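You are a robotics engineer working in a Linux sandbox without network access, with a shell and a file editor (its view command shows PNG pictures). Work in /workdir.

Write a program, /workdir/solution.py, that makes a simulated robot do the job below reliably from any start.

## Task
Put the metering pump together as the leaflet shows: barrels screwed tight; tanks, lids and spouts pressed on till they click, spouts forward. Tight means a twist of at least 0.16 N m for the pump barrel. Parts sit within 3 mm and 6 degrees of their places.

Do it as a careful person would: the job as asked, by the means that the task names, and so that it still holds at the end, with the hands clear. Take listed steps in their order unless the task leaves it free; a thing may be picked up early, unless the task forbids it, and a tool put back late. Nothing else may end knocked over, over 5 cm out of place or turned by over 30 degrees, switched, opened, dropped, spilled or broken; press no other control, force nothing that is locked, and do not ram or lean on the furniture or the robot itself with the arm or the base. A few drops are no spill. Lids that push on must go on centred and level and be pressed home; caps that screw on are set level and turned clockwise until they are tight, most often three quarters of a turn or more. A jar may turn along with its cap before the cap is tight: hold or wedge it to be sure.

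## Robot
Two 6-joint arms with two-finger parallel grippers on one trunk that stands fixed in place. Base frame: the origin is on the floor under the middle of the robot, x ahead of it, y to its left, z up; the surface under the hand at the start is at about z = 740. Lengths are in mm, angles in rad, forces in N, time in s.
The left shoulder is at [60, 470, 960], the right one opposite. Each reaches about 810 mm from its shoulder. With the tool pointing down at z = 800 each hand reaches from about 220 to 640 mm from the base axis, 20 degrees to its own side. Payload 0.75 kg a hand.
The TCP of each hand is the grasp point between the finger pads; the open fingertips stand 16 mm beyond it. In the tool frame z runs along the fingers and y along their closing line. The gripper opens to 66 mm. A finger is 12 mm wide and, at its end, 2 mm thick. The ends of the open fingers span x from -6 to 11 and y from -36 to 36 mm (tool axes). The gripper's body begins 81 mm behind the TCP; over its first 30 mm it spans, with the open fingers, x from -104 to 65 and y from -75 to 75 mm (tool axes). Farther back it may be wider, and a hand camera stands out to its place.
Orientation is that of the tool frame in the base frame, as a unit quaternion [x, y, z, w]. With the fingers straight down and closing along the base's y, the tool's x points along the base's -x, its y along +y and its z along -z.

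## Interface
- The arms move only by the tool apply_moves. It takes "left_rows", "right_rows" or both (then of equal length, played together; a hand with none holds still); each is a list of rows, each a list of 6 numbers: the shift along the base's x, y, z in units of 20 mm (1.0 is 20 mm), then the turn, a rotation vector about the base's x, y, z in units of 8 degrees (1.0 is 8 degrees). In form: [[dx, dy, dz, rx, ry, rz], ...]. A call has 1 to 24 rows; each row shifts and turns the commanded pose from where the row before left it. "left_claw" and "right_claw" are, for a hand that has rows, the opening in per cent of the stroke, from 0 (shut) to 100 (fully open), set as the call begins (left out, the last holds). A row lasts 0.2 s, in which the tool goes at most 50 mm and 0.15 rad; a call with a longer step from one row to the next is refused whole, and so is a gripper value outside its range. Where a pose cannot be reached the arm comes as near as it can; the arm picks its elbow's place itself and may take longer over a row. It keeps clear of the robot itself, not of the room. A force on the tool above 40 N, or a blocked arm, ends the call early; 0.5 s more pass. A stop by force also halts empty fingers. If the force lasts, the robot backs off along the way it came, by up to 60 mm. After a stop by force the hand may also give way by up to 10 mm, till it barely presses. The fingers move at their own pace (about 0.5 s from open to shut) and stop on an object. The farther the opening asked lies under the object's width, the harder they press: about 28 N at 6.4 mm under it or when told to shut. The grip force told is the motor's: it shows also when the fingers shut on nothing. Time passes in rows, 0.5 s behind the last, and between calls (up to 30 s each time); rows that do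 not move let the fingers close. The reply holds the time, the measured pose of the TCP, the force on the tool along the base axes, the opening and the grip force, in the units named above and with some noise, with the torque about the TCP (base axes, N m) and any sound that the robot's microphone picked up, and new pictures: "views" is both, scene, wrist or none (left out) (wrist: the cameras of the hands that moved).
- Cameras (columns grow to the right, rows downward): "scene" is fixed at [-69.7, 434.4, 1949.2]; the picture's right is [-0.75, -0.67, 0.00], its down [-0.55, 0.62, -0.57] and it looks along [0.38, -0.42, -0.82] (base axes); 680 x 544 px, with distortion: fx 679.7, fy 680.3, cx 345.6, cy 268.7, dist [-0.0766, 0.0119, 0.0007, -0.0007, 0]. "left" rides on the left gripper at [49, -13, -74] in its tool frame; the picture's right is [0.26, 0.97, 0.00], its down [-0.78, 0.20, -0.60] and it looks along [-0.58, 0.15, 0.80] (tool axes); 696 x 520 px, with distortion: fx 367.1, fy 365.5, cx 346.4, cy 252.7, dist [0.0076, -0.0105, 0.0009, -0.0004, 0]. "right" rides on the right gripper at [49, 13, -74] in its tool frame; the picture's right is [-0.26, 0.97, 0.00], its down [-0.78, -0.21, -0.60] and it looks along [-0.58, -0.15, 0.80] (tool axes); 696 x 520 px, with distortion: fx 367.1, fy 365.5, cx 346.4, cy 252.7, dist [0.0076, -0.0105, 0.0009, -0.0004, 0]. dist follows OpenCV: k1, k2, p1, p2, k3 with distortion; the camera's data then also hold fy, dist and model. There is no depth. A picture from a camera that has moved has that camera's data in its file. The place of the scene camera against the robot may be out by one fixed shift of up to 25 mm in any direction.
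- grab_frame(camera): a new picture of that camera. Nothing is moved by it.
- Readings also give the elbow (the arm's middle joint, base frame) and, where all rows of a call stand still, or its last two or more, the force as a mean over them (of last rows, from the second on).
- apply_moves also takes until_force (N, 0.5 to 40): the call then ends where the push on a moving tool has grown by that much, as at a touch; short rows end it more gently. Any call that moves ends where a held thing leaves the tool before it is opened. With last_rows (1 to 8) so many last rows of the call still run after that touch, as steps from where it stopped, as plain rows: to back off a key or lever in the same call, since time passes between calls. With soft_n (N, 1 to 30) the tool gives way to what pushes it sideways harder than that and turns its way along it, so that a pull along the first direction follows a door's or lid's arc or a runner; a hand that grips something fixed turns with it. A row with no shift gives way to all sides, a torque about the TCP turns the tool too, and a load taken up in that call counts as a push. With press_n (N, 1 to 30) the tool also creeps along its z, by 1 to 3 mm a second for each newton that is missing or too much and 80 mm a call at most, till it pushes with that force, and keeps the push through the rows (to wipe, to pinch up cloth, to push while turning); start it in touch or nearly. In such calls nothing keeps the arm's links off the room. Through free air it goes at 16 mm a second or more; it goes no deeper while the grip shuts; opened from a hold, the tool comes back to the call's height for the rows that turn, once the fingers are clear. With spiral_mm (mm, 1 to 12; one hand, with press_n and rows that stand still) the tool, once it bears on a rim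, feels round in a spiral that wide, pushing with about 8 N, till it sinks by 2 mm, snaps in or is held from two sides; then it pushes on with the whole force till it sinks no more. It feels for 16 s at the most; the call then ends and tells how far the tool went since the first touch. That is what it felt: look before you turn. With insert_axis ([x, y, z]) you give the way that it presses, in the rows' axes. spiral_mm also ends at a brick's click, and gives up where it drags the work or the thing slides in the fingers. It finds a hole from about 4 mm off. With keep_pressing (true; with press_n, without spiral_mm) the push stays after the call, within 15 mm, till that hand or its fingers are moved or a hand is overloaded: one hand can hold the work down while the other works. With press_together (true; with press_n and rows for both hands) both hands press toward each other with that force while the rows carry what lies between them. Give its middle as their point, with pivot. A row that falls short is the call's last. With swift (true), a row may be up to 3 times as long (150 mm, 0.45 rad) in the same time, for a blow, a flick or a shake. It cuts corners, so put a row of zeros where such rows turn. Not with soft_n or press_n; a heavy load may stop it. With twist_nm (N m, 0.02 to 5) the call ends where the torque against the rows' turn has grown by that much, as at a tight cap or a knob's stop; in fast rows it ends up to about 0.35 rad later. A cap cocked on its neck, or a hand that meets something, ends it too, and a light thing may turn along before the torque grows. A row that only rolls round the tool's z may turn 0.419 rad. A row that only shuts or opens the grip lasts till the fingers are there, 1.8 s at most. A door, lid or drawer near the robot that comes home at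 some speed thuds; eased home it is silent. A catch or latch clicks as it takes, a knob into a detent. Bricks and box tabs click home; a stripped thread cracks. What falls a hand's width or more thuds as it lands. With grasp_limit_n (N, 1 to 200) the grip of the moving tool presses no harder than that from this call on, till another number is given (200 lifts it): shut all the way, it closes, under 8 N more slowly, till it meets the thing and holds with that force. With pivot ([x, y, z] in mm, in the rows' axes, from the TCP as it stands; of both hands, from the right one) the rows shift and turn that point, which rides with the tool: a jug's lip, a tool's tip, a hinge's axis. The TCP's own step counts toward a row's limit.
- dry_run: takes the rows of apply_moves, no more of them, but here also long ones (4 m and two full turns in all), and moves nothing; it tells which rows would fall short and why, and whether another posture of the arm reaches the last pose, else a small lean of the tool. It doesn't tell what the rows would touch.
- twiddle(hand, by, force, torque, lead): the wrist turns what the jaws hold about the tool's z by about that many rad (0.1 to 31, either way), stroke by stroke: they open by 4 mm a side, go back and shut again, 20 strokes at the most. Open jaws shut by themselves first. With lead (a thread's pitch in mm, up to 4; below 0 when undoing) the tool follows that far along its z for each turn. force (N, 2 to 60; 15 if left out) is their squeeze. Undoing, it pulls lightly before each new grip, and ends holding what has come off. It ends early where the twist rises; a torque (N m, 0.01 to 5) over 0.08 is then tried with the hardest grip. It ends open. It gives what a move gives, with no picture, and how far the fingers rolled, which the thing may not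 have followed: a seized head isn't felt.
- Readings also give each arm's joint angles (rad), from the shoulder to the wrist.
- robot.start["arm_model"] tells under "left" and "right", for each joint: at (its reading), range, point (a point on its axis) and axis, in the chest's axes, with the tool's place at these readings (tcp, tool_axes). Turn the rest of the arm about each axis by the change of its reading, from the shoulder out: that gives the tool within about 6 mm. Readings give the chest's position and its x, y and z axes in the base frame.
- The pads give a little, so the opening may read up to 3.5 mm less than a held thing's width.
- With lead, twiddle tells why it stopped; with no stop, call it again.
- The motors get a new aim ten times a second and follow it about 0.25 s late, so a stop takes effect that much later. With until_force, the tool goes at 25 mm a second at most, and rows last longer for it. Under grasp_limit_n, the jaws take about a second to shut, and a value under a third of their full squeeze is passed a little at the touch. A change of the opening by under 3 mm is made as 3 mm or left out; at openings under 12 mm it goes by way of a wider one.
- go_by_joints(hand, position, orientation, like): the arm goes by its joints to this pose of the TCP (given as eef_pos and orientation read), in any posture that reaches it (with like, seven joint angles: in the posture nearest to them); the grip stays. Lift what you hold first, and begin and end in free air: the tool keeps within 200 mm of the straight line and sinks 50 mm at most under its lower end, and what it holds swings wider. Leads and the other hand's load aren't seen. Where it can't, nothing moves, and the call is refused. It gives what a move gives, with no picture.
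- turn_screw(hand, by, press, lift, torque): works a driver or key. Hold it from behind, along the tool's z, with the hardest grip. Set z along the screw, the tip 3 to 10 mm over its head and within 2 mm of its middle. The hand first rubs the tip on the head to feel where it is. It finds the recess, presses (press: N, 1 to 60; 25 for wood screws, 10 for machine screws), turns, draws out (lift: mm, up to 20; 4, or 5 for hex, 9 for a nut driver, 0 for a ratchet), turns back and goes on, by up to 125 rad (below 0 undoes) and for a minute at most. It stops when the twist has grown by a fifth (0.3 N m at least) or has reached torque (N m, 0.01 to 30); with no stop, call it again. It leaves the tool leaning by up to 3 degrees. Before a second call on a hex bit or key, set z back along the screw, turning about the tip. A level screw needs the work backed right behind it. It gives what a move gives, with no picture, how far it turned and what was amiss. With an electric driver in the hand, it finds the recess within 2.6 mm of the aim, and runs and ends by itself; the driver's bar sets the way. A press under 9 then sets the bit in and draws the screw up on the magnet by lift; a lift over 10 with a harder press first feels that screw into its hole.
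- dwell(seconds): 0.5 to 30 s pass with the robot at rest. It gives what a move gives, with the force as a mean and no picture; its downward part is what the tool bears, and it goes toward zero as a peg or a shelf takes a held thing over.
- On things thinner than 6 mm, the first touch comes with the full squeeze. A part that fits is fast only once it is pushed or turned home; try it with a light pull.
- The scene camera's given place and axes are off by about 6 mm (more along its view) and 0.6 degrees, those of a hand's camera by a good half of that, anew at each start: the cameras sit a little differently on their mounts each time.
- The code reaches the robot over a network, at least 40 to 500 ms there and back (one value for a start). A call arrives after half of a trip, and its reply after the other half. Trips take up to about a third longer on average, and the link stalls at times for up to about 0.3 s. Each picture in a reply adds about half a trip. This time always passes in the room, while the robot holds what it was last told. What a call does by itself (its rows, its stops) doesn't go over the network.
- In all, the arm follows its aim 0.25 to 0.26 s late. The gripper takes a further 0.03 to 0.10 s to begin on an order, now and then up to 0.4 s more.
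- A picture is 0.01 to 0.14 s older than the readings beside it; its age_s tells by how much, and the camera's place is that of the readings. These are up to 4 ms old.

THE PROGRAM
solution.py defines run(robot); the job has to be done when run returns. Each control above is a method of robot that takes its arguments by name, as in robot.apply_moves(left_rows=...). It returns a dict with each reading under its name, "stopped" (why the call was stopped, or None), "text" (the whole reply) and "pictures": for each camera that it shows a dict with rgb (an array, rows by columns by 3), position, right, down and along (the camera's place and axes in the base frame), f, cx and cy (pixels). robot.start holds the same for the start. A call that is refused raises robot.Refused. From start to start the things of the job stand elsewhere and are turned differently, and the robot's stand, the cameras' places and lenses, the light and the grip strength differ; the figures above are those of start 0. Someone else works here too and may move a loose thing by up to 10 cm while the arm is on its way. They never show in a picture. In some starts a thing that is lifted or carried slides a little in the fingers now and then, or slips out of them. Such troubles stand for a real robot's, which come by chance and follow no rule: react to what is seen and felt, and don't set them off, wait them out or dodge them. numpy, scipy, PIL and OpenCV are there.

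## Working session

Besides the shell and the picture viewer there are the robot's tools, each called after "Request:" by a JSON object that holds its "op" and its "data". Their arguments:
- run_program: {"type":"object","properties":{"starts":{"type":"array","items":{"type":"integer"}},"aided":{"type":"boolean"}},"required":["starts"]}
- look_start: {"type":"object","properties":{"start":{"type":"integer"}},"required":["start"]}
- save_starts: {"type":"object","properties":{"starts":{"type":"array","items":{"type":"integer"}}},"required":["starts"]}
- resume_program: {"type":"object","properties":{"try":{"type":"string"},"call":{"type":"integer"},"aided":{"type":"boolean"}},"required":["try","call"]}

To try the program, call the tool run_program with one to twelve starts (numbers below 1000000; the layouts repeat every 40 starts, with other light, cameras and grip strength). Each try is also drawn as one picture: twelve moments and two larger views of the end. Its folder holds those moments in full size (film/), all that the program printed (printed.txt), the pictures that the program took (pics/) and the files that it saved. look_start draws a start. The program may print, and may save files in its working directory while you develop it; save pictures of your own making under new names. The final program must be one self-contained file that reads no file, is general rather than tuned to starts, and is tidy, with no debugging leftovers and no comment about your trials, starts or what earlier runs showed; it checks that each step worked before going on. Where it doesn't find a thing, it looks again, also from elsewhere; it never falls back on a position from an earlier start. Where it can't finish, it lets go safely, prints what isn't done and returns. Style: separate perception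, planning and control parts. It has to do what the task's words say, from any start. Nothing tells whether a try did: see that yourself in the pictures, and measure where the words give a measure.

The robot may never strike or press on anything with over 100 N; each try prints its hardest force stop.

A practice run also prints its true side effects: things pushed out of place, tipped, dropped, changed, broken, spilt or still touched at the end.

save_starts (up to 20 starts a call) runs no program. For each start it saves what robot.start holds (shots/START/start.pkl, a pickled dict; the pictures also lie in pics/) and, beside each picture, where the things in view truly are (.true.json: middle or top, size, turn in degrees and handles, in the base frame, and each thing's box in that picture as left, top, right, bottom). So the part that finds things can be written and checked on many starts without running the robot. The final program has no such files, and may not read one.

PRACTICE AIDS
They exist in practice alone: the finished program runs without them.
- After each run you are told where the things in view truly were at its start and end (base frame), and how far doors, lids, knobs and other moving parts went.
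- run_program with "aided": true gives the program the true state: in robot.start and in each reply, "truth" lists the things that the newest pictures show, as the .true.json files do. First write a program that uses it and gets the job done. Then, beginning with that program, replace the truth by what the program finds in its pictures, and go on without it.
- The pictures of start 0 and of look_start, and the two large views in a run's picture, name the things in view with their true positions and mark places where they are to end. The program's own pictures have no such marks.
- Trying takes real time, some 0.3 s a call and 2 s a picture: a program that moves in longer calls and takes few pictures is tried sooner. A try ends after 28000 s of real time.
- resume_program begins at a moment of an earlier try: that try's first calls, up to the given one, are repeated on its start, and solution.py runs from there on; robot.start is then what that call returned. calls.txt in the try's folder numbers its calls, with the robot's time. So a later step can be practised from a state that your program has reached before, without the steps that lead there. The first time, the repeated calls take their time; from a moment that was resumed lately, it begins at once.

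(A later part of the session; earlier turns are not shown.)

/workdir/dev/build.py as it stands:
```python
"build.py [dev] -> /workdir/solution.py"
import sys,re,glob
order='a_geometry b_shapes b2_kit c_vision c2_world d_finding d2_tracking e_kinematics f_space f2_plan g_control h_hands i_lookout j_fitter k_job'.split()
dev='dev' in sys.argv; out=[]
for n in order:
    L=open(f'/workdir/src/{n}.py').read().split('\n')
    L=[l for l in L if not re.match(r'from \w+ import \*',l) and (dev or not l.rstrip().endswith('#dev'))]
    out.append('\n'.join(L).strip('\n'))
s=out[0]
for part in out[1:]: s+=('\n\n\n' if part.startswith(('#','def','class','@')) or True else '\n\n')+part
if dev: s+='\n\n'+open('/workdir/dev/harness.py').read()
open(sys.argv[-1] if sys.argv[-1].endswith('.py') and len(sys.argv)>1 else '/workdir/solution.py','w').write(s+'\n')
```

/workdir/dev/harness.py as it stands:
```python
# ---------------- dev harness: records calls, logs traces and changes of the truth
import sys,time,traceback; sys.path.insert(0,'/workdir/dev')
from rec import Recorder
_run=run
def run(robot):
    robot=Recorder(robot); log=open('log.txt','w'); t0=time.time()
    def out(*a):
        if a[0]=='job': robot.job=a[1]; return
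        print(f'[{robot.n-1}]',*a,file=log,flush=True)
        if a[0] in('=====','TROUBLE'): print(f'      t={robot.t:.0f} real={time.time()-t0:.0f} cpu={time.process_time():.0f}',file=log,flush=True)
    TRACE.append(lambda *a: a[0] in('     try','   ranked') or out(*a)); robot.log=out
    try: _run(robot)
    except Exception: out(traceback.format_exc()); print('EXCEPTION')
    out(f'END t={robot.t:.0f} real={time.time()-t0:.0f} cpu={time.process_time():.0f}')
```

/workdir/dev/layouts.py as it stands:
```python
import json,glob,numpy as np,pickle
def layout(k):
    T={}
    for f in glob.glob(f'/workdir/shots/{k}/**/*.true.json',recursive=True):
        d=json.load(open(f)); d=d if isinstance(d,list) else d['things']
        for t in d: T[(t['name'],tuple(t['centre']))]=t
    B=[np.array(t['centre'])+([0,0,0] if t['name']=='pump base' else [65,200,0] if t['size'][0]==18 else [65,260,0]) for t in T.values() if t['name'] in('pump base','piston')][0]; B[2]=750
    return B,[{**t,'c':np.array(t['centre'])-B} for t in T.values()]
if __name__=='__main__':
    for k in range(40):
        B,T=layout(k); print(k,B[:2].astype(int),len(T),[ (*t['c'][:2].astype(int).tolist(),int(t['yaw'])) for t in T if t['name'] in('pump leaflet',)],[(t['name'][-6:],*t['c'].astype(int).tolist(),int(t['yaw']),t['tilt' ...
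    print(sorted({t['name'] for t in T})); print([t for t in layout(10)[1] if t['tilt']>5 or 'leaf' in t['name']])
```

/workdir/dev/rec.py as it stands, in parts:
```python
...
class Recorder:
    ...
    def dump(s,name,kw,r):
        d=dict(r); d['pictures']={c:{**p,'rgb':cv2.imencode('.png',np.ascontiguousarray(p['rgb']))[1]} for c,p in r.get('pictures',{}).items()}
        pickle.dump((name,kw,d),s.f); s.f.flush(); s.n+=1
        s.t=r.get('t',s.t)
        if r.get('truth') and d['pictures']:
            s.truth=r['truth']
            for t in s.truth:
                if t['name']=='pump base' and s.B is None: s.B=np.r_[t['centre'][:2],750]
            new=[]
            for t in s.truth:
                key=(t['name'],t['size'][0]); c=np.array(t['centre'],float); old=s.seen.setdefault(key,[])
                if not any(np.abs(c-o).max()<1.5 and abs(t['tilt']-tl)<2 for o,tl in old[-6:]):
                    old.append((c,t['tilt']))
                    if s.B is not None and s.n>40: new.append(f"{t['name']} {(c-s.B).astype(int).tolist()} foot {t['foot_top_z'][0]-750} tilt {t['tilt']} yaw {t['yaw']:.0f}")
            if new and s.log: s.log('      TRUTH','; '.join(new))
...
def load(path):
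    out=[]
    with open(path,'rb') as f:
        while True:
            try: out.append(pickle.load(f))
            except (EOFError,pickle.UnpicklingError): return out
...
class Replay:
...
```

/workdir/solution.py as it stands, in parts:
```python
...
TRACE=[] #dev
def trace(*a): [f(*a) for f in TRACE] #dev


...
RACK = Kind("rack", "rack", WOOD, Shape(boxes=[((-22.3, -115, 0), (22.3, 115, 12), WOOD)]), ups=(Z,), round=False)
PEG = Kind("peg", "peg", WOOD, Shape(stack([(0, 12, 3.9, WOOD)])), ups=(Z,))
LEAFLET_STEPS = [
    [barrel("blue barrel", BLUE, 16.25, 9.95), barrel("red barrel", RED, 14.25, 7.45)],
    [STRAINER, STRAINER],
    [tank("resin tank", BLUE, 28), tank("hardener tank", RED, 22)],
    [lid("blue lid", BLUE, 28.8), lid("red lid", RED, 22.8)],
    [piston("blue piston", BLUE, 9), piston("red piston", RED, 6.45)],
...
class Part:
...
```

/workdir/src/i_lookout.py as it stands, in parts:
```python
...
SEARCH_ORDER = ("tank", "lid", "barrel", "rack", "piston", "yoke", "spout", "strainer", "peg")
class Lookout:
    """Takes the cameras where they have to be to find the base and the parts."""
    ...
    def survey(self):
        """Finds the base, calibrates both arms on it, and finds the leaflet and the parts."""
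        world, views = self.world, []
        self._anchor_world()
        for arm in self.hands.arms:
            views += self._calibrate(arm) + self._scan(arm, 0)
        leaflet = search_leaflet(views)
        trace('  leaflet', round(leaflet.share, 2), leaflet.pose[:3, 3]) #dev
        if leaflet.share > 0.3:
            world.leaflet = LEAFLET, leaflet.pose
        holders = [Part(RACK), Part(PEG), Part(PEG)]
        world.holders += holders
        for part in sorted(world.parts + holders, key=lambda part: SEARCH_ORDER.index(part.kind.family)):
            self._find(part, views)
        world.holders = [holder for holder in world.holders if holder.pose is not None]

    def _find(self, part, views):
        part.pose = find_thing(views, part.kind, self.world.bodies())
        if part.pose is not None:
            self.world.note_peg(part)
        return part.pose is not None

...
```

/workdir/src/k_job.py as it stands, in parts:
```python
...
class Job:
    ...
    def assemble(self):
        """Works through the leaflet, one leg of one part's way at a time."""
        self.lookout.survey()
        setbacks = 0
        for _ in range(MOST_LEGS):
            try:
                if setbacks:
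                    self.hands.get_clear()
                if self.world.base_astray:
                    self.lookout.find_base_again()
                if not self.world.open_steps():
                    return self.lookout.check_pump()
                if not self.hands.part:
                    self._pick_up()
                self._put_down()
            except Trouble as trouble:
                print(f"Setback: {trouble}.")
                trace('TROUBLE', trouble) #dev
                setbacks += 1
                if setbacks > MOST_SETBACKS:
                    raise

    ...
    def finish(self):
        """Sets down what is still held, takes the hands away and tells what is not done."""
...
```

```bash
cd /workdir && cat src/b_shapes.py src/c_vision.py src/d_finding.py
```

```text
from a_geometry import *
# =============================================================================================
# The kit: shapes of the parts and their places on the pump base (mm)
# =============================================================================================

GREEN, BLUE, RED, BRASS, WOOD, GREY, WHITE, BLACK, UNKNOWN = range(9)


class Shape:
    """A union of cylinders (end, end, radius, material) and boxes (corner, corner, material)."""

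    def __init__(self, rods=(), boxes=()):
        self.foot = np.array([r[0] for r in rods], float).reshape(-1, 3)
        span = np.array([r[1] for r in rods], float).reshape(-1, 3) - self.foot
        self.axis, self.length = unit(span), np.linalg.norm(span, axis=1)
        self.radius = np.array([r[2] for r in rods], float)
        self.low = np.array([b[0] for b in boxes], float).reshape(-1, 3)
        self.high = np.array([b[1] for b in boxes], float).reshape(-1, 3)
        self.material = np.array([piece[-1] for piece in (*rods, *boxes)])
        self._sample_edges()
        self._sample_surface()
        ends = np.array([self.edge_points.min(0), self.edge_points.max(0)])
        self.centre, self.top = ends.mean(0), ends[1, 2]
        self.bound = np.linalg.norm(self.edge_points - self.centre, axis=1).max()

    def _sample_edges(self):
        """Points along the rims and box edges, and along the axes for the cylinders' flanks."""
        edges, flanks = [], []
        for k, (foot, axis, length, radius) in enumerate(
                zip(self.foot, self.axis, self.length, self.radius)):
            count = int(np.clip(radius * 4, 12, 72))
            angle = np.arange(count) * 2 * math.pi / count
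            out = np.c_[np.cos(angle), np.sin(angle), np.zeros(count)] @ align(Z, axis).T
            gap = 2 * math.pi * radius / count
            for height in (0, length) if length > 0.5 else (length,):
                edges += [(foot + axis * height + o * radius, np.cross(axis, o) * gap, k) for o in out]
            count = int(length / 2)
            flanks += [(foot + axis * length * (i + 0.5) / count, axis * length / count, k)
                       for i in range(count)]
        for k, (low, high) in enumerate(zip(self.low, self.high), len(self.foot)):
            for along, a, b in itertools.product(range(3), (0, 1), (0, 1)):
                count = int(np.clip((high - low)[along] / 2.5, 1, 50))
                step = np.eye(3)[along] * (high - low) / count
                start = low + np.roll([0, a, b], along) * (high - low)
                edges += [(start + step * (i + 0.5), step, k) for i in range(count)]
        self.edge_points, self.edge_steps, self.edge_pieces = map(np.array, zip(*edges))
        self.flanks = tuple(map(np.array, zip(*flanks))) if flanks else None

    def _sample_surface(self):
        """Points all over the cylinders and along the boxes' edges."""
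        points = [self.edge_points[self.edge_pieces >= len(self.foot)]]
        for foot, axis, length, radius in zip(self.foot, self.axis, self.length, self.radius):
            rings = [(radius, height) for height in np.linspace(0, length, int(length / 6) + 2)]
            rings += itertools.product(np.arange(radius - 6, 0, -6), (0, length))
            for size, height in rings:
                angle = np.linspace(0, 2 * math.pi, int(size) + 5, endpoint=False)
                ring = np.c_[np.cos(angle), np.sin(angle), 0 * angle] * size
                points.append(foot + axis * height + ring @ align(Z, axis).T)
        points = np.vstack(points)
        self.surface = points[self.distance(points) > -0.5]

    def edges(self, eye):
        """Points that may lie on an outline seen from the eye, their tangents and their pieces."""
        if self.flanks is None:
            return self.edge_points, self.edge_steps, self.edge_pieces
        centre, step, piece = self.flanks
        axis, radius = self.axis[piece], self.radius[piece, None]
        out = eye - centre
        out -= axis * (out * axis).sum(1, keepdims=True)
        ratio = np.minimum(radius / (np.linalg.norm(out, axis=1, keepdims=True) + 1e-9), 1)
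        middle = centre + unit(out) * radius * ratio
        side = np.cross(axis, unit(out)) * radius * np.sqrt(1 - ratio ** 2)
        return (np.vstack([self.edge_points, middle + side, middle - side]),
                np.vstack([self.edge_steps, step, step]), np.r_[self.edge_pieces, piece, piece])

    def cast(self, eye, rays):
        """How far each unit ray goes to the shape (inf if it misses), and the piece that it hits."""
        start = eye - self.foot
        start_along = (start * self.axis).sum(1)
        ray_along = rays @ self.axis.T + 1e-12
        a = np.maximum(1 - ray_along ** 2, 1e-12)
        b = rays @ start.T - ray_along * start_along
        c = (start ** 2).sum(1) - start_along ** 2 - self.radius ** 2
        root = np.sqrt(np.maximum(b * b - a * c, 0))
        caps = -start_along / ray_along, (self.length - start_along) / ray_along
        slabs = [(corner - eye) / (rays[:, None] + 1e-12) for corner in (self.low, self.high)]
        enter = np.hstack([np.maximum((-b - root) / a, np.minimum(*caps)), np.minimum(*slabs).max(2)])
        leave = np.hstack([np.minimum((-b + root) / a, np.maximum(*caps)), np.maximum(*slabs).min(2)])
        enter[(enter >= leave) | (enter < 0)] = np.inf
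        return enter.min(1), enter.argmin(1)

    def distance(self, points):
        """Signed distance of each point from the shape."""
        start = points[:, None] - self.foot
        along = (start * self.axis).sum(2)
        rods = np.stack([np.sqrt(np.maximum((start ** 2).sum(2) - along ** 2, 0)) - self.radius,
                         np.abs(along - self.length / 2) - self.length / 2], 2)
        boxes = np.maximum(self.low - points[:, None], points[:, None] - self.high)
        return np.hstack([np.linalg.norm(np.maximum(d, 0), axis=2) + np.minimum(d.max(2), 0)
                          for d in (rods, boxes)]).min(1)


def stack(sections, at=(0, 0)):
    """Upright cylinders (bottom, top, radius, material) on one axis."""
    return [((*at, bottom), (*at, top), radius, material) for bottom, top, radius, material in sections]


from b2_kit import *
# =============================================================================================
# Perception: pictures, outlines and pose fitting
# =============================================================================================

BOARD_TINT = np.array([-0.22, -0.17])      # log(R/G) and log(B/G) of the board in white light
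FINGER = [np.array(hull) for hull in (     # convex hulls in tool axes, y from the jaw's opening
    [(8.3, 0, 16), (-1.7, 0, 16), (8, 1, 16), (-1, 1, 16), (20, 6.5, -37), (19.4, 23.8, -36.4),
     (-27.7, 7.5, -58.9), (-9, 20, -25), (3, 9.2, -59.4)],
    [(20, 6.3, -39), (25.5, 26, -43.3), (27, 9, -48), (28.1, 25, -47.7), (30, 10, -56), (28, 24.9, -54.5),
     (27, 11, -64), (20.4, 24.6, -62.1), (8, 11, -75), (5.7, 28.3, -72.3), (3, 7, -36), (3, 26, -36)])]


class Lighting:
    """How the green board looks to one camera; it gives the white point and the exposure."""

    def __init__(self):
        self.tint, self.level = BOARD_TINT, math.log(100)

    def update(self, red, blue, level):
        green, warm = -0.8 * red - 0.6 * blue, 0.6 * red - 0.8 * blue
        board = (green > 0.16) & (green < 0.5) & (np.abs(warm) < 0.3) & (level > math.log(45))
        if board.mean() > 0.03:
            self.tint = np.array([np.median(red[board]), np.median(blue[board])])
            self.level = np.median(level[board])


def material_maps(rgb, lighting):
    """For each pixel, how well it matches each material (0 to 1)."""
    logs = np.log(cv2.GaussianBlur(rgb.astype(np.float32), (0, 0), 0.8) + 8)
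    red, blue, level = logs[..., 0] - logs[..., 1], logs[..., 2] - logs[..., 1], logs.max(2)
    lighting.update(red[::4, ::4], blue[::4, ::4], level[::4, ::4])
    white = (lighting.tint - BOARD_TINT).astype(np.float32)
    red, blue, level = red - white[0], blue - white[1], level - np.float32(lighting.level)
    maps = np.zeros((UNKNOWN + 1, *level.shape), np.float32)
    maps[BLUE] = ramp(blue, 0.10, 0.26) * ramp(-red, 0.05, 0.2)
    maps[RED] = ramp(red + 0.6 * blue, 0.14, 0.32)
    maps[BRASS] = ramp(-blue - np.maximum(red, 0), 0.27, 0.45)
    rest = np.clip(1 - maps.sum(0), 0, 1)
    maps[WOOD] = rest * ramp(0.6 * red - 0.8 * blue, 0.2, 0.34)
    maps[GREEN] = (rest - maps[WOOD]) * ramp(-0.8 * red - 0.6 * blue, 0.10, 0.19) * ramp(level, -1.3, -0.9)
    neutral = rest - maps[WOOD] - maps[GREEN]
    maps[BLACK] = np.maximum(neutral * ramp(-level, 0.15, 0.55), ramp(-level, 1.0, 1.4))
    maps[WHITE] = neutral * ramp(level, -0.3, 0.1)
    maps[GREY] = neutral * ramp(level, -0.9, -0.5)
    return maps


class View:
    """One picture with the best known pose of its camera."""

    def __init__(self, picture, camera, lighting):
        self.rgb = np.ascontiguousarray(picture["rgb"], np.uint8)
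        self.size = np.array(self.rgb.shape[1::-1])
        self.focal = np.array([picture["f"], picture.get("fy", picture["f"])])
        self.middle = np.array([picture["cx"], picture["cy"]])
        self.lens = np.array(picture.get("dist", np.zeros(5)), float)
        self.camera = camera
        self.maps = (material_maps(self.rgb, lighting) * 255).astype(np.uint8)
        self.free = np.ones(self.rgb.shape[:2], np.uint8)

    @property
    def eye(self):
        return self.camera[:3, 3]

    def project(self, points):
        local = (points - self.eye) @ self.camera[:3, :3]
        flat = np.clip(local[..., :2] / np.maximum(local[..., 2:], 1e-3), -30, 30)
        return (flat + self._bend(np.clip(flat, -1.1, 1.1))) * self.focal + self.middle

    def rays(self, pixels):
        bent = (pixels - self.middle) / self.focal
        flat = bent - self._bend(bent - self._bend(bent))
        return unit(np.c_[flat, np.ones(len(flat))]) @ self.camera[:3, :3].T

    def _bend(self, flat):
        k1, k2, p1, p2, k3 = self.lens
        x, y = flat[..., 0], flat[..., 1]
        r2 = x * x + y * y
        radial = r2 * (k1 + r2 * (k2 + r2 * k3))
        return np.stack([x * radial + 2 * p1 * x * y + p2 * (r2 + 2 * x * x),
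                         y * radial + 2 * p2 * x * y + p1 * (r2 + 2 * y * y)], -1)

    def _index(self, pixels):
        at = np.clip(np.rint(pixels), 0, self.size - 1).astype(int)
        return at[..., 1], at[..., 0]

    def sees(self, pixels):
        inside = ((pixels > 2) & (pixels < self.size - 3)).all(-1)
        return inside & (self.free[self._index(pixels)] > 0)

    def match(self, material, pixels):
        return self.maps[(material, *self._index(pixels))] / np.float32(255)

    def brightness(self, pixels):
        return np.log(self.rgb[self._index(pixels)].mean(-1) + 8)

    def finger_rims(self, tool, opening):
        """For each piece of the fingers, the corners on its outline: in tool axes and in the picture."""
        for hull, side in itertools.product(FINGER, (1, -1)):
            corners = (hull + Y * opening / 2) * [1, side, 1]
            pixels = self.project(move(tool, corners))
            rim = cv2.convexHull(pixels.astype(np.float32), returnPoints=False)[:, 0]
            yield corners[rim], pixels[rim]

    def hide_fingers(self, tool, opening, margin=3):
        self.free[:] = 1
        for _, pixels in self.finger_rims(tool, opening):
            cv2.fillConvexPoly(self.free, np.rint(pixels).astype(np.int32), 0)
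        self.free = cv2.erode(self.free, np.ones((2 * margin + 1, 2 * margin + 1), np.uint8))


def cast(scene, eye, rays):
    """Depth, material, body and piece that each ray meets in a list of (shape, pose)."""
    depth = np.full(len(rays), np.inf)
    material, body, piece = np.full(len(rays), UNKNOWN), np.full(len(rays), -1), np.full(len(rays), -1)
    for k, (shape, T) in enumerate(scene):
        to_centre = move(T, shape.centre) - eye
        near = np.flatnonzero(to_centre @ to_centre - (rays @ to_centre) ** 2 < (shape.bound + 1) ** 2)
        if len(near):
            reach, hit = shape.cast(move(inverse(T), eye), rays[near] @ T[:3, :3])
            first = reach < depth[near]
            near, hit = near[first], hit[first]
            depth[near], material[near], body[near], piece[near] = reach[first], shape.material[hit], k, hit
    return depth, material, body, piece


@dataclass
class Outline:
    points: np.ndarray      # in the shape's frame
    pixels: np.ndarray
    normals: np.ndarray     # in the picture, pointing out of the piece
    inner: np.ndarray       # materials on both sides
    outer: np.ndarray
    weight: np.ndarray


def visible_outline(view, shape, T, others):
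    """The edges of a shape that should show in a view as borders between materials."""
    points, steps, pieces = shape.edges(move(inverse(T), view.eye))
    pixels = view.project(move(T, points))
    tangents = view.project(move(T, points + steps * 0.01)) - pixels
    keep = view.sees(pixels)
    points, pixels, tangents, pieces = points[keep], pixels[keep], tangents[keep] * 100, pieces[keep]
    normals = unit(tangents[:, ::-1] * [1, -1])
    probes = np.vstack([pixels, pixels + normals * 0.8, pixels - normals * 0.8])
    depth, material, body, piece = (
        a.reshape(3, -1) for a in cast([(shape, T), *others], view.eye, view.rays(probes)))
    own = (body == 0) & (piece == pieces)
    keep = (own[1] != own[2]) & (material[1] != material[2])
    keep &= depth[0] > np.linalg.norm(move(T, points) - view.eye, axis=1) - 1.5
    normals[own[1]] *= -1
    inner, outer = np.where(own[1], material[1:], material[:0:-1])
    weight = np.minimum(np.linalg.norm(tangents, axis=1) / 4, 1)
    return Outline(points[keep], pixels[keep], normals[keep], inner[keep], outer[keep], weight[keep])


def find_edges(view, outline, reach):
    """Offset of the best matching edge along each normal (px), and how clear it is (0 to 1)."""
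    offsets = np.arange(-reach - 4, reach + 5)
    probes = outline.pixels[:, None] + outline.normals[:, None] * offsets[:, None]
    tangents = outline.normals[:, None, ::-1] * [1, -1]
    colours = np.mean([cv2.remap(view.rgb, (probes + tangents * k).astype(np.float32), None, cv2.INTER_LINEAR)
                       for k in (-1, 0, 1)], 0, np.float32)

    def at(values, shift):
        return values[:, 4 + shift:len(offsets) - 4 + shift]

    def sides(material):
        match = view.match(material[:, None], probes)
        return (at(match, -2) + at(match, -3)) / 2, (at(match, 2) + at(match, 3)) / 2

    step = (at(colours, 1) - at(colours, -1)) + 0.4 * (at(colours, 2) - at(colours, -2))
    slope = np.linalg.norm(step, axis=2)
    (inner_in, inner_out), (outer_in, outer_out) = sides(outline.inner), sides(outline.outer)
    contrast = np.clip(np.maximum(inner_in - inner_out, (outer_out - outer_in) * (0.5 + inner_in / 2)), 0, 1)
    darker_inside = (outline.inner == BLACK) * 1 - (outline.outer == BLACK)
    possible = at(view.sees(probes), 0) & (darker_inside[:, None] * step.sum(2) >= 0)
< truncated lines 286-300 >
... the edges that were found where the shape has them
    expected: float             # weight of the edges that should show

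    @property
    def share(self):
        return self.found / max(self.expected, 1e-9)


def edge_equations(view, T, outline, reach):
    """Linear equations (rows, offsets, weights) that the edges of one view put on a step of T."""
    offsets, clear = find_edges(view, outline, reach)
    points = move(T, outline.points)
    slopes = np.stack([((view.project(points + axis * 0.01) - outline.pixels) * outline.normals).sum(1)
                       for axis in (X, Y, Z)], 1) * 100
    return np.c_[slopes, np.cross(points - T[:3, 3], slopes)], offsets, outline.weight * ramp(clear, 0.03, 0.5)


def robust_step(rows, offsets, weights, prior, away, reach):
    """Solves edge equations, with little heed to outliers, for a step and its information matrix."""
    step = np.zeros(len(prior))
    for scale in np.geomspace(reach, max(reach / 6, 0.5), 6):
        trust = weights / (1 + ((offsets - rows @ step) / scale) ** 2) ** 2 / max(scale, 1) ** 2
        information = (rows.T * trust) @ rows
        step = np.linalg.solve(information + prior, (rows.T * trust) @ offsets - prior @ away)
    return step, information


def fit_pose(views, shape, start, prior, others=(), reaches=(12, 8, 5, 3, 3), guess=None):
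    """Moves a shape onto its edges in the views. The prior is an information matrix about start."""
    T, fit = start if guess is None else guess, Fit(start, np.zeros((6, 6)), 0.0, 0.0)
    for reach in reaches:
        outlines = [(view, visible_outline(view, shape, T, others)) for view in views]
        equations = [edge_equations(view, T, line, reach) for view, line in outlines if len(line.points)]
        if not equations:
            break
        rows, offsets, weights = map(np.concatenate, zip(*equations))
        step, information = robust_step(rows, offsets, weights, prior, difference(T, start), reach)
        T = displaced(T, step)
        fit = Fit(T, information, float(weights[np.abs(offsets - rows @ step) < 1.2].sum()),
                  float(sum(line.weight.sum() for _, line in outlines)))
    return fit


def spread(shift, turn):
    """An information matrix from standard deviations (mm and degrees, one or three of each)."""
    return np.diag(np.r_[np.ones(3) * shift, np.radians(np.ones(3) * turn)] ** -2.0)


def spread_about(T, frame, shift, turn):
    """The same for a pose T, with the deviations given about the origin and the axes of another frame."""
    axes, lever = frame[:3, :3].T, frame[:3, 3] - T[:3, 3]
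    change = np.block([[axes, axes @ np.cross(np.eye(3), lever).T], [0 * axes, axes]])
    return change.T @ spread(shift, turn) @ change


def finger_shift(view, tool, opening):
    """How far the open fingers are from where the tool's pose has them, in tool axes."""
    shift = np.zeros(3)
    for reach in (30, 16, 8, 4, 3):
        T, points, normals = tool @ pose(shift), [], []
        for corners, pixels in view.finger_rims(T, opening):
            points += [np.linspace(a, b, 24)[2:-2] for a, b in zip(corners, np.roll(corners, -1, 0))]
            normals.append(np.repeat(unit((np.roll(pixels, -1, 0) - pixels)[:, ::-1] * [1, -1]), 20, 0))
        points, normals = np.vstack(points), np.vstack(normals)
        pixels = view.project(move(T, points))
        view.hide_fingers(T, opening, 0)
        keep = view.sees(pixels + 3 * normals)
        view.free[:] = 1
        same = np.ones(keep.sum(), int)
        outline = Outline(points[keep], pixels[keep], normals[keep], BLACK * same, UNKNOWN * same, 0.3 * same)
        rows, offsets, weights = edge_equations(view, T, outline, reach)
        shift += robust_step(rows[:, :3] @ T[:3, :3], offsets, weights, np.eye(3) / 16, shift, reach)[0]
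    return shift
from c2_world import *
# =============================================================================================
# Perception: finding things
# =============================================================================================


def search_base(view, height, middle, span, yaws):
    """The level pose, with the plate's top at a height, in which the base's coloured marks fit a view best."""
    cell, half = 3.0, 30
    marks = np.mgrid[-half:half + 1, -half:half + 1].reshape(2, -1).T * cell
    count = int(span / cell) + half
    ground = middle + np.mgrid[-count:count + 1, -count:count + 1].transpose(1, 2, 0) * cell
    pixels = view.project(np.dstack([ground, np.full(ground.shape[:2], height)]))
    blue, red, green = (view.match(material, pixels) * view.sees(pixels) for material in (BLUE, RED, GREEN))
    best = (-np.inf, None)
    for yaw in yaws:
        points = np.c_[marks @ rot_z(yaw)[:2, :2], np.full(len(marks), PLATE_TOP)]
        seen = cast([(BASE, pose())], Z * 1e4, unit(points - Z * 1e4))[1].reshape(2 * half + 1, -1)
        plate = (seen == GREY).astype(np.float32)
        score = sum(cv2.matchTemplate(found.astype(np.float32), (seen == material) * share - plate * blame, cv2.TM_CCORR)
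                    for found, material, share, blame in
                    ((blue, BLUE, np.float32(1), 0.3), (red, RED, np.float32(1), 0.3), (green, GREEN, np.float32(0), 0.15)))
        row, column = np.unravel_index(score.argmax(), score.shape)
        share = score.max() / np.isin(seen, (BLUE, RED)).sum()
        if share > best[0]:
            best = share, pose([*ground[row + half, column + half], height - PLATE_TOP], rot_z(yaw))
    return best


def search_leaflet(views):
    """The pose of the leaflet's front, which stands behind the board and is brighter than what is around it."""
    along = np.linspace(-1, 1, 9)
    rim = np.array([(0, 200 * a, 0) for a in along] + [(0, 210 * s, 130 + 120 * a) for a in along for s in (1, -1)])
    out = np.array([-Z] * 9 + [Y, -Y] * 9) * 6
    poses = np.array([pose([x, y, TABLE_TOP], rot_z(yaw) @ rot_y(LEAFLET_LEAN)) for x in range(200, 360, 8)
                      for y in range(-160, 161, 10) for yaw in np.radians(np.arange(-26, 27, 2))])
    inner, outer = ((rim + side * out) @ poses[:, :3, :3].transpose(0, 2, 1) + poses[:, None, :3, 3] for side in (-1, 1))
    score = np.zeros(len(poses))
    for view in views:
        a, b = view.project(inner), view.project(outer)
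        rise = np.clip(view.brightness(a) - view.brightness(b), -0.15, 0.15)
        score += (rise * view.match(WHITE, a) * view.sees(a) * view.sees(b)).sum(1)
    return fit_pose(views, LEAFLET, poses[score.argmax()], spread([8, 8, 1], [0.3, 1, 2]), [(BOARD, pose())])


@dataclass
class Sketch:
    """How a shape should look in a view, on a grid of pixels."""
    pixels: np.ndarray
    cell: float             # area of a cell of the grid (px)
    on: np.ndarray          # where the shape shows
    material: np.ndarray
    height: np.ndarray      # of the point that shows


def sketch(view, shape, T, others=()):
    corners = view.project(move(T, shape.edge_points[::3]))
    low, high = np.maximum(corners.min(0), 0), np.minimum(corners.max(0), view.size)
    if (high <= low).any():
        return None
    step = max(1.0, math.sqrt((high - low).prod()) / 22)
    pixels = np.dstack(np.meshgrid(*(np.arange(a - 3 * step, b + 3 * step, step) for a, b in zip(low, high))))
    rays = view.rays(pixels.reshape(-1, 2))
    depth, material, body, _ = cast([(shape, T), *others], view.eye, rays)
    height = view.eye[2] + rays[:, 2] * np.where(body == 0, depth, 0)
    return Sketch(pixels, step ** 2, *(a.reshape(pixels.shape[:2]) for a in (body == 0, material, height)))


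def likeness(views, kind, T, others):
    """How well the colours on and around a thing in a pose agree with the views (0 to 1)."""
    sums = np.zeros((3, 2))
    for view in views:
        drawn = sketch(view, kind.shape, T, others)
        if drawn is None:
            continue
        seen, coloured = view.sees(drawn.pixels), drawn.material == kind.colour
        colour, green = view.match(kind.colour, drawn.pixels), view.match(GREEN, drawn.pixels)
        near, beyond = (cv2.dilate(drawn.on.astype(np.uint8), np.ones((size, size))) > 0 for size in (3, 7))
        for k, (where, agreement) in enumerate(((drawn.on & coloured, colour), (drawn.on & ~coloured, 1 - green),
                                                (beyond & ~near & ~coloured, 1 - colour))):
            sums[k] += agreement[where & seen].sum(), (where & seen).sum()
    colour, rest, around = (sums[:, 0] + [0, 1, 1]) / (sums[:, 1] + [10, 1, 1])
    return colour * (0.4 + 0.6 * rest) * around


def ground_under(point, bodies):
    """The height of the table, the board or the base under a point."""
    return 300 - cast([body for body in bodies if body[0] in (BASE, BOARD, TABLE)], point * [1, 1, 0] + 300 * Z, -Z[None])[0][0]


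def facing(views, point, count=5):
    """The nearest views that have a point in sight."""
    return sorted((view for view in views if view.sees(view.project(point))),
                  key=lambda view: np.linalg.norm(view.eye - point))[:count]


def point_at(view, pixel, height):
    ray = view.rays(pixel[None])[0]
    return view.eye + np.multiply.outer((height - view.eye[2]) / ray[2], ray)


def strange_patches(views, colour, bodies):
    """Patches of a colour that show against the ground, in more than one view: (view, middle, area)."""
    patches, places = [], []
    plain = np.array([shape in (BOARD, TABLE, RACK.shape) for shape, _ in bodies] + [False])
    for view in views:
        _, labels, stats, middles = cv2.connectedComponentsWithStats((view.maps[colour] > 110) * view.free)
        for label in np.flatnonzero(stats[1:, 4] >= 12) + 1:
            pixels = np.argwhere(labels == label)[::stats[label, 4] // 12, ::-1]
            rays = view.rays(pixels)
            depth, material, body, _ = cast(bodies, view.eye, rays)
            on_plate = (material == GREY) & (np.abs(view.eye[2] + depth * rays[:, 2] - PLATE_TOP) < 2)
            if rays[:, 2].max() > -0.35 or ((plain[body] | on_plate) & (material != colour)).mean() < 0.5:
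                continue
            inmost = pixels[np.linalg.norm(pixels - middles[label], axis=1).argmin()]
            points = point_at(view, inmost, np.arange(TABLE_TOP, 100, 3))
            seen, same = np.zeros((2, len(points)))
            for other in views:
                at = other.project(points)
                seen, same = seen + other.sees(at), same + other.sees(at) * other.match(colour, at)
            support = (same - 1) / np.maximum(seen - 1, 1) * (np.abs(points[:, :2] - [60, 0]) < [290, 560]).all(1)
            if support.max() > 0.3:
                patches.append((view, middles[label], stats[label, 4]))
                places.append(points[support.argmax()])
    order = sorted(range(len(patches)), key=lambda k: -patches[k][2])
    return [patches[k] for rank, k in enumerate(order)
            if sum(np.linalg.norm(places[k] - places[j]) < 15 for j in order[:rank]) < 4]


def guesses(view, middle, area, kind, attitudes, bodies):
    """Poses in which a thing would account for a patch of its colour."""
    grounds = {round(max(ground_under(point_at(view, middle, height), bodies), TABLE_TOP)) for height in (-8, 15, 35)}
    for ground, attitude in itertools.product(grounds, attitudes):
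        centre = move(attitude, kind.shape.centre)
        T = shifted(attitude, point_at(view, middle, ground + centre[2]) - centre)
        if not (drawn := sketch(view, kind.shape, T)):
            continue
        count, labels = cv2.connectedComponents((drawn.on & (drawn.material == kind.colour)).astype(np.uint8))
        for patch in (labels == label for label in range(1, count)):
            if 0.3 < area / (patch.sum() * drawn.cell) < 2.5:
                height = drawn.height[patch].mean()
                yield shifted(T, point_at(view, middle, height) - point_at(view, drawn.pixels[patch].mean(0), height))


def has_room(kind, T, bodies):
    """Whether a thing in a pose is clear of the known bodies; the wooden ones are fixed on the board."""
    if kind.colour == WOOD and abs(ground_under(T[:3, 3], bodies)) > 1:
        return False
    points = move(T, kind.shape.surface[::7])
    return all(shape.distance(move(inverse(at), points)).min() > -4 for shape, at in bodies
               if shape not in (BOARD, TABLE, RACK.shape)
               and np.linalg.norm(move(at, shape.centre) - points[0]) < shape.bound + 2 * kind.shape.bound)


def examine(views, kind, T, bodies, level):
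    """Fits a thing from a rough pose, kept level or free to tilt; gives the fit's merit and its pose."""
    near = facing(views, move(T, kind.shape.centre))
    if len(near) < 2:
        return 0.0, T
    fit = fit_pose(near, kind.shape, T, spread([6, 6, 2], [0.5, 0.5, 8]) if level else spread(6, 15), bodies)
    merit = fit.share * math.sqrt(likeness(near, kind, fit.pose, bodies)) * has_room(kind, fit.pose, bodies)
    trace('     try',kind.name,round(fit.share,2),round(merit,2),fit.pose[:3,3],round(np.degrees(tilt_of(fit.pose)))) #dev
    return merit * (1 if level else 0.88), fit.pose


def leanings(kind, T, bodies):
    """Poses near a level one in which a thing would be propped up on something."""
    for lean, azimuth in itertools.product((0.2, 0.45), np.radians(np.arange(0, 360, 90))):
        leaning = turned(T, from_rotvec(rot_z(azimuth) @ X * lean), move(T, kind.shape.centre))
        points = move(leaning, kind.shape.surface)
        sunk = max(ground_under(point, bodies) - point[2] for point in points[points[:, 2].argsort()[:40:4]])
        yield shifted(leaning, Z * np.clip(sunk, -10, 10))


def find_thing(views, kind, bodies):
    """The best pose, beside the known bodies, of a thing of a kind in the views; or None."""
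    patches, found = strange_patches(views, kind.colour, bodies), [(0.0, None)]
    for up in kind.ups:
        attitudes, tried = kind.resting(up), []
        poses = {tuple(np.rint(T[:3] / [0.1, 0.1, 0.1, 5]).flat): T
                 for patch in patches for T in guesses(*patch, kind, attitudes, bodies)}
        ranked = [(likeness(facing(views, move(T, kind.shape.centre), 3), kind, T, bodies), T)
                  for T in poses.values() if has_room(kind, T, bodies)]
        trace('   ranked',len(patches),len(ranked)) #dev
        for rough, T in sorted(ranked, key=itemgetter(0), reverse=True):
            if rough > 0.12 and len(tried) < 12 and sum(np.linalg.norm(T[:3, 3] - at) < 25 for at in tried) < 4:
                tried.append(T[:3, 3])
                found.append(examine(views, kind, T, bodies, True))
        merit, T = max(found, key=itemgetter(0))
        if 0.15 < merit < 0.7 and kind.colour != WOOD:
            found += [examine(views, kind, leaning, bodies, False) for leaning in leanings(kind, T, bodies)]
        if merit > 0.4:
            break
    merit, T = max(found, key=itemgetter(0))
    trace('  found',kind.name,round(merit,2)) #dev
    return T if merit > 0.28 else None
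```

```bash
cd /workdir && python - <<'E'
s=open('dev/rec.py').read()
s=s.replace("            for t in s.truth:\n                key=","            for t in s.truth:\n                if not all(k in t for k in ('size','tilt','foot_top_z','yaw')): continue\n                key=")
open('dev/rec.py','w').write(s)
E
python dev/build.py dev; cd dev; python - <<'E'
from rec import *
c=load('/workdir/runs/014_start20/calls.pkl')
for t in c[-1][2]['truth']: print(t)
E
```

```text
{'name': 'strainer', 'centre': [600.0, -399.0, 767.0], 'size': [12.0, 12.0, 34.0], 'yaw': -77.0, 'tilt': 0, 'foot_top_z': [750.0, 784.0]}
{'name': 'piston', 'centre': [420.0, -250.0, 795.0], 'size': [18.0, 18.0, 91.0], 'yaw': 90.0, 'tilt': 0, 'foot_top_z': [750.0, 841.0]}
{'name': 'piston', 'centre': [420.0, -310.0, 795.0], 'size': [13.0, 13.0, 91.0], 'yaw': 90.0, 'tilt': 0, 'foot_top_z': [750.0, 841.0]}
{'name': 'yoke', 'centre': [513.0, 235.0, 770.0], 'size': [116.0, 34.0, 40.0], 'yaw': 102.0, 'tilt': 0, 'foot_top_z': [750.0, 790.0]}
{'name': 'resin tank', 'centre': [624.0, 131.0, 797.0], 'size': [56.0, 56.0, 95.0], 'yaw': -137.0, 'tilt': 0, 'foot_top_z': [750.0, 845.0]}
{'name': 'tank lid', 'centre': [670.0, 272.0, 759.0], 'size': [58.0, 58.0, 19.0], 'yaw': -7.0, 'tilt': 0, 'foot_top_z': [750.0, 769.0]}
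{'name': 'pump barrel', 'centre': [484.0, -194.0, 779.0], 'size': [37.0, 35.0, 58.0], 'yaw': 0.0, 'tilt': 0, 'foot_top_z': [750.0, 808.0]}
{'name': 'spout', 'centre': [405.0, 325.0, 785.0], 'size': [20.0, 62.0, 70.0], 'yaw': -155.0, 'tilt': 0, 'foot_top_z': [750.0, 820.0]}
{'name': 'hardener tank', 'centre': [620.0, -213.0, 797.0], 'size': [44.0, 44.0, 95.0], 'yaw': -175.0, 'tilt': 0, 'foot_top_z': [750.0, 845.0]}
{'name': 'tank lid', 'centre': [539.0, -259.0, 759.0], 'size': [46.0, 46.0, 19.0], 'yaw': 80.0, 'tilt': 0, 'foot_top_z': [750.0, 769.0]}
{'name': 'pump barrel', 'centre': [478.0, -413.0, 779.0], 'size': [33.0, 31.0, 58.0], 'yaw': -115.0, 'tilt': 0, 'foot_top_z': [750.0, 808.0]}
{'name': 'spout', 'centre': [563.0, 346.0, 785.0], 'size': [20.0, 62.0, 70.0], 'yaw': 135.0, 'tilt': 0, 'foot_top_z': [750.0, 820.0]}
{'name': 'teal t-shirt', 'centre': [757.0, 618.0, 786.0], 'corners': [[638.0, 550.0, 744.0], [868.0, 516.0, 743.0], [847.0, 651.0, 741.0], [683.0, 716.0, 745.0]], 'top_z': 875.0, 'own_corners': [[762.0, 646.0, 786.0], [664.0, 608.0, 741.0], [740.0, 644.0, 741.0], [830.0, 499.0, 741.0]], 'lies_open': 0.12, 'neck': [745.0, 589.0, 747.0]}
{'name': 'pump base', 'centre': [485.0, -50.0, 770.0], 'size': [200.0, 190.0, 41.0], 'yaw': -90.0, 'tilt': 0, 'foot_top_z': [750.0, 791.0]}
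```

Request:
{"op": "run_program", "data": {"starts": [15,20], "aided": true}}

```text
start 15: the program ran to its end; ended at 128 s after 54 calls; force stops 0; side effects: none; picture: runs/015_start15/film.png
truly, at the start (base frame, mm): strainer middle [526.0, -303.0, 767.0], turned 102.0 degrees; piston middle [370.0, -250.0, 795.0], turned 90.0 degrees; strainer middle [626.0, -367.0, 767.0], turned 64.0 degrees; piston middle [370.0, -310.0, 795.0], turned 90.0 degrees; yoke middle [430.0, 336.0, 770.0], turned 104.0 degrees; resin tank middle [628.0, 132.0, 797.0], turned -3.0 degrees; tank lid middle [566.0, 313.0, 759.0], turned 36.0 degrees; pump barrel middle [472.0, 142.0, 779.0], turned -92.0 degrees; spout middle [366.0, 358.0, 785.0], turned 173.0 degrees; hardener tank middle [579.0, -431.0, 797.0], turned -157.0 degrees; tank lid middle [508.0, -210.0, 759.0], turned 25.0 degrees; pump barrel middle [493.0, -444.0, 779.0], turned -150.0 degrees; spout middle [563.0, 193.0, 785.0], turned 155.0 degrees; pump base middle [435.0, -50.0, 770.0], turned -90.0 degrees; green carrying board middle [470.0, -50.0, 751.0], turned -90.0 degrees
truly, at the end (base frame, mm): strainer middle [526.0, -303.0, 767.0], turned 102.0 degrees; piston middle [370.0, -250.0, 795.0], turned 90.0 degrees; strainer middle [626.0, -367.0, 767.0], turned 64.0 degrees; piston middle [370.0, -310.0, 795.0], turned 90.0 degrees; resin tank middle [628.0, 132.0, 797.0], turned -3.0 degrees; tank lid middle [566.0, 313.0, 759.0], turned 36.0 degrees; pump barrel middle [472.0, 142.0, 779.0], turned -92.0 degrees; hardener tank middle [579.0, -431.0, 797.0], turned -157.0 degrees; tank lid middle [508.0, -210.0, 759.0], turned 25.0 degrees; pump barrel middle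 [493.0, -444.0, 779.0], turned -150.0 degrees; spout middle [563.0, 193.0, 785.0], turned 155.0 degrees; green carrying board middle [470.0, -50.0, 751.0], turned -90.0 degrees; pump base middle [435.0, -50.0, 770.0], turned -90.0 degrees
EXCEPTION

start 20: the program ran to its end; ended at 131 s after 54 calls; force stops 0; side effects: none; picture: runs/015_start20/film.png
truly, at the start (base frame, mm): strainer middle [600.0, -399.0, 767.0], turned -77.0 degrees; piston middle [420.0, -250.0, 795.0], turned 90.0 degrees; strainer middle [527.0, -419.0, 767.0], turned -85.0 degrees; piston middle [420.0, -310.0, 795.0], turned 90.0 degrees; yoke middle [513.0, 235.0, 770.0], turned 102.0 degrees; resin tank middle [624.0, 131.0, 797.0], turned -137.0 degrees; tank lid middle [670.0, 272.0, 759.0], turned -7.0 degrees; pump barrel middle [484.0, -194.0, 779.0], turned 0.0 degrees; spout middle [405.0, 325.0, 785.0], turned -155.0 degrees; hardener tank middle [620.0, -213.0, 797.0], turned -175.0 degrees; tank lid middle [539.0, -259.0, 759.0], turned 80.0 degrees; pump barrel middle [478.0, -413.0, 779.0], turned -115.0 degrees; spout middle [563.0, 346.0, 785.0], turned 135.0 degrees; pump base middle [485.0, -50.0, 770.0], turned -90.0 degrees; green carrying board middle [520.0, -50.0, 751.0], turned -90.0 degrees
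truly, at the end (base frame, mm): strainer middle [600.0, -399.0, 767.0], turned -77.0 degrees; piston middle [420.0, -250.0, 795.0], turned 90.0 degrees; strainer middle [527.0, -419.0, 767.0], turned -85.0 degrees; piston middle [420.0, -310.0, 795.0], turned 90.0 degrees; yoke middle [513.0, 235.0, 770.0], turned 102.0 degrees; resin tank middle [624.0, 131.0, 797.0], turned -137.0 degrees; tank lid middle [670.0, 272.0, 759.0], turned -7.0 degrees; pump barrel middle [484.0, -194.0, 779.0], turned 0.0 degrees; spout middle [405.0, 325.0, 785.0], turned -155.0 degrees; hardener tank middle [620.0, -213.0, 797.0], turned -175.0 degrees; tank lid middle [539.0, -259.0, 759.0], turned 80.0 degrees; pump barrel middle [478.0, -413.0, 779.0], turned -115.0 degrees; spout middle [563.0, 346.0, 785.0], turned 135.0 degrees; pump leaflet middle [815.0, -124.0, 873.0], turned -87.0 degrees; green carrying board middle [520.0, -50.0, 751.0], turned -90.0 degrees; pump base middle [485.0, -50.0, 770.0], turned -90.0 degrees
EXCEPTION
```

```bash
cd /workdir && tail -32 runs/015_start15/log.txt; tail -22 runs/015_start20/log.txt; cat dev/fake.py
```

```text
[54]   found hardener tank 0.73
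[54]   found blue lid 0.79
[54]   found red lid 0.86
[54]   found blue barrel 0.87
[54]   found red barrel 0.89
[54]   found rack 0.75
[54]   found blue piston 0.54
[54]   found red piston 0.56
[54]   found yoke 0.74
[54]   found spout 0.58
[54] Traceback (most recent call last):
  File "solution.py", line 2250, in run
    try: _run(robot)
         ~~~~^^^^^^^
  File "solution.py", line 2234, in run
    job.assemble()
    ~~~~~~~~~~~~^^
  File "solution.py", line 2154, in assemble
    self.lookout.survey()
    ~~~~~~~~~~~~~~~~~~~^^
  File "solution.py", line 1774, in survey
    self._find(part, views)
    ~~~~~~~~~~^^^^^^^^^^^^^
  File "solution.py", line 1780, in _find
    self.world.note_peg(part)
    ~~~~~~~~~~~~~~~~~~~^^^^^^
  File "solution.py", line 634, in note_peg
    self.holders = [holder for holder in self.holders if np.linalg.norm((holder.pose - part.pose)[:3, 3]) > 15]
                                                                         ~~~~~~~~~~~~^~~~~~~~~~~
TypeError: unsupported operand type(s) for -: 'NoneType' and 'float'

[54] END t=128 real=143 cpu=39
[54] Traceback (most recent call last):
  File "solution.py", line 2250, in run
    try: _run(robot)
         ~~~~^^^^^^^
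  File "solution.py", line 2234, in run
    job.assemble()
    ~~~~~~~~~~~~^^
  File "solution.py", line 2154, in assemble
    self.lookout.survey()
    ~~~~~~~~~~~~~~~~~~~^^
  File "solution.py", line 1774, in survey
    self._find(part, views)
    ~~~~~~~~~~^^^^^^^^^^^^^
  File "solution.py", line 1780, in _find
    self.world.note_peg(part)
    ~~~~~~~~~~~~~~~~~~~^^^^^^
  File "solution.py", line 634, in note_peg
    self.holders = [holder for holder in self.holders if np.linalg.norm((holder.pose - part.pose)[:3, 3]) > 15]
                                                                         ~~~~~~~~~~~~^~~~~~~~~~~
TypeError: unsupported operand type(s) for -: 'NoneType' and 'float'

[54] END t=131 real=139 cpu=37
"dev: layouts from truth for offline planning"
from rec import *
from layouts import layout
from g_control import *
KINDS={k.name:k for s in LEAFLET_STEPS for k in s}
def kind_of(t):
    n,s=t['name'],t.get('size',[0])[0]
    return KINDS.get({'pump barrel':'blue barrel' if s>35 else 'red barrel','tank lid':'blue lid' if s>50 else 'red lid','piston':'blue piston' if s>15 else 'red piston'}.get(n,n))
def true_pose(t):
    k=kind_of(t); c=np.array(t['c'],float); yaw=np.radians(t['yaw']); tilt=np.radians(t['tilt'])
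    if k is SPOUT and tilt<0.3: R=rot_z(yaw+np.pi/2); return pose(np.r_[c[:2],t['foot_top_z'][0]-750]+R[:,0]*21,R)
    if k is YOKE and tilt<0.3: return pose(np.r_[c[:2],t['foot_top_z'][0]-750],rot_z(yaw+np.pi/2))
    if tilt<0.05: return pose(np.r_[c[:2],t['foot_top_z'][0]-750])
    R=rot_z(0)@rot_y(tilt); return pose(c-R[:,2]*t['size'][2]/2,R)
RACKS=Shape(boxes=[((-87,-405,0),(-43,-175,12),WOOD)])
class FakeArm:
    def __init__(s,h,B): s.hand=h; s.kinematics=Kinematics(pose(np.array([60,470 if h=='left' else -470,960.])-B),pose()); o=rot_z(0.3 if h=='left' else -0.3); s.parked=arm_joints(pose(o@[330,0,130],o@DOWN))
```

```bash
cd /workdir && python - <<'E'
s=open('src/i_lookout.py').read()
s=s.replace("""        holders = [Part(RACK), Part(PEG), Part(PEG)]
        world.holders += holders
        for part in sorted(world.parts + holders, key=lambda part: SEARCH_ORDER.index(part.kind.family)):
            self._find(part, views)
        world.holders = [holder for holder in world.holders if holder.pose is not None]
""","""        holders = [Part(RACK), Part(PEG), Part(PEG)]
        for part in sorted(world.parts + holders, key=lambda part: SEARCH_ORDER.index(part.kind.family)):
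            if self._find(part, views) and part in holders:
                world.holders.append(part)
""")
open('src/i_lookout.py','w').write(s)
s=open('src/k_job.py').read()
s=s.replace("""            try:
                if setbacks:""","""            trace('leg') #dev
            try:
                if setbacks:""")
open('src/k_job.py','w').write(s)
open('dev/harness.py','w').write('''# ---------------- dev harness: records calls, logs traces and changes of the truth
import sys,time,traceback,pickle,glob,os; sys.path.insert(0,'/workdir/dev')
from rec import Recorder
_run=run
def _shared(robot):
    d={k:v for k,v in globals().items() if isinstance(v,(Kind,Shape)) or isinstance(v,type) and v.__module__==Job.__module__}
    for kind in [k for s in LEAFLET_STEPS for k in s]+[RACK,PEG]: d['k:'+kind.name]=kind; d['s:'+kind.name]=kind.shape
    d['robot']=robot; return d
def _save(job,robot,path):
    ids={id(v):k for k,v in _shared(robot).items()}
    class P(pickle.Pickler):
        def persistent_id(s,o): return ids.get(id(o))
    with open(path,'wb') as f: P(f).dump(job)
def _load(robot,path):
    d=_shared(robot)
    class U(pickle.Unpickler):
        def persistent_load(s,k): return d[k]
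    return U(open(path,'rb')).load()
def run(robot):
    robot=Recorder(robot); log=open('log.txt','w'); t0=time.time()
    def out(*a):
        if a[0]=='job': robot.job=a[1]; return
        if a[0]=='leg': _save(robot.job,robot,f'state_{robot.n-1}.pkl'); return
        print(f'[{robot.n-1}]',*a,file=log,flush=True)
        if a[0] in('=====','TROUBLE'): print(f'      t={robot.t:.0f} real={time.time()-t0:.0f} cpu={time.process_time():.0f}',file=log,flush=True)
    TRACE.append(lambda *a: a[0] in('     try','   ranked') or out(*a)); robot.log=out
    try:
        if robot.start['t']>1:
            path=open('/workdir/dev/resume.txt').read().strip(); job=robot.job=_load(robot,path); robot.n=int(path.split('_')[-1][:-4])+1
            robot.B=np.array(pickle.load(open(os.path.dirname(path)+'/B.pkl','rb'))); pickle.dump(robot.B,open('B.pkl','wb'))
            Lookout.survey=lambda s: None
            try: job.assemble()
            except Trouble as trouble: print('Giving up',trouble)
            job.finish()
        else: _run(robot)
    except Exception: out(traceback.format_exc()); print('EXCEPTION')
    out(f'END t={robot.t:.0f} real={time.time()-t0:.0f} cpu={time.process_time():.0f}')
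''')
s=open('dev/rec.py').read()
s=s.replace("s.B=np.r_[t['centre'][:2],750]","s.B=np.r_[t['centre'][:2],750]; pickle.dump(s.B,open('B.pkl','wb'))")
open('dev/rec.py','w').write(s)
open('dev/replay.py','w').write('''"replay.py RUN: runs solution.py (dev build) on recorded calls, in /tmp/replay"
import sys,os; sys.path.insert(0,'/workdir/dev')
from rec import *
os.makedirs('/tmp/replay',exist_ok=True); os.chdir('/tmp/replay')
g={'__name__':'__main__'}; exec(compile(open('/workdir/solution.py').read(),'solution.py','exec'),g)
r=Replay(sys.argv[1])
try: g['run'](r)
except Replay.End: print('end of the record at',r.n)
''')
E
python dev/build.py dev; OMP_NUM_THREADS=1 timeout 500 python dev/replay.py 015_start15; cat /tmp/replay/log.txt; ls -la /tmp/replay
```

```text
end of the record at 55
[4]   overview 0.75 [432. -54. 750.] 0.0
[7]   sighting left 0.85 [ 4.56  9.48 -2.29  0.67  0.33  1.7 ]
[9]   sighting left 0.85 [-0.49 -0.54 -1.88  1.1   0.22  0.23]
[11]   sighting left 0.92 [ 0.6   0.65 -1.03 -0.07 -0.35 -0.04]
[13]   sighting left 0.83 [-0.35  0.01 -0.14  0.02 -0.09 -0.04]
[15]   sighting left 0.92 [ 0.4  -0.04 -0.25 -0.1  -0.06  0.03]
[17]   sighting left 0.93 [ 0.24 -0.11  0.08 -0.03 -0.12  0.07]
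[32]   sighting right 0.81 [-1.98 21.92  7.32  1.66 -0.65  2.27]
[34]   sighting right 0.92 [-0.56 -0.34 -2.16  1.44  1.04  1.38]
[36]   sighting right 0.91 [ 0.81 -0.91 -0.06 -0.08 -0.24  0.07]
[38]   sighting right 0.81 [-0.58 -1.11  0.64 -0.17  0.1  -0.  ]
[40]   sighting right 0.96 [ 0.23 -0.39 -0.2   0.16 -0.01  0.03]
[42]   sighting right 0.94 [ 0.49  0.52 -0.01  0.19 -0.09 -0.04]
[54]   leaflet 0.45 [301.16  61.94  -7.58]
[54]   found resin tank 0.66
[54]   found hardener tank 0.73
[54]   found blue lid 0.79
[54]   found red lid 0.86
[54]   found blue barrel 0.87
[54]   found red barrel 0.89
[54]   found rack 0.75
[54]   found blue piston 0.54
[54]   found red piston 0.56
[54]   found yoke 0.74
[54]   found spout 0.58
[54]   found spout 0.49
[54]   found strainer 0.48
[54]   found strainer 0.39
[54]   found peg 0.76
[54]   found peg 0.67
[54] ===== blue barrel 1 0.1 [('left', 10, 32.5, [37, 191, 0]), ('left', 10, 32.5, [-18, 45, 30])]
      t=128 real=48 cpu=50
total 22992
drwxr-xr-x 2 agent agent     4096 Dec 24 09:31 .
drwxrwxrwt 5 root  root      4096 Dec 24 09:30 ..
-rw-r--r-- 1 agent agent      172 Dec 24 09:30 B.pkl
-rw-r--r-- 1 agent agent 14087215 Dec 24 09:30 calls.pkl
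-rw-r--r-- 1 agent agent     1406 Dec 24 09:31 log.txt
-rw-r--r-- 1 agent agent  9434173 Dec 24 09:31 state_54.pkl
```

```bash
cd /workdir && df -h /workdir /tmp | cat; du -sh runs; sed -i "s/with open(path,'wb') as f: P(f)/with gzip.open(path,'wb',1) as f: P(f)/; s/U(open(path,'rb'))/U(gzip.open(path,'rb'))/; s/pickle,glob,os/pickle,glob,os,gzip/" dev/harness.py; python dev/build.py dev
```

```text
Filesystem      Size  Used Avail Use% Mounted on
/dev/vda        252G  4.1G   78G   5% /
/dev/vda        252G  4.1G   78G   5% /
721M	runs
```

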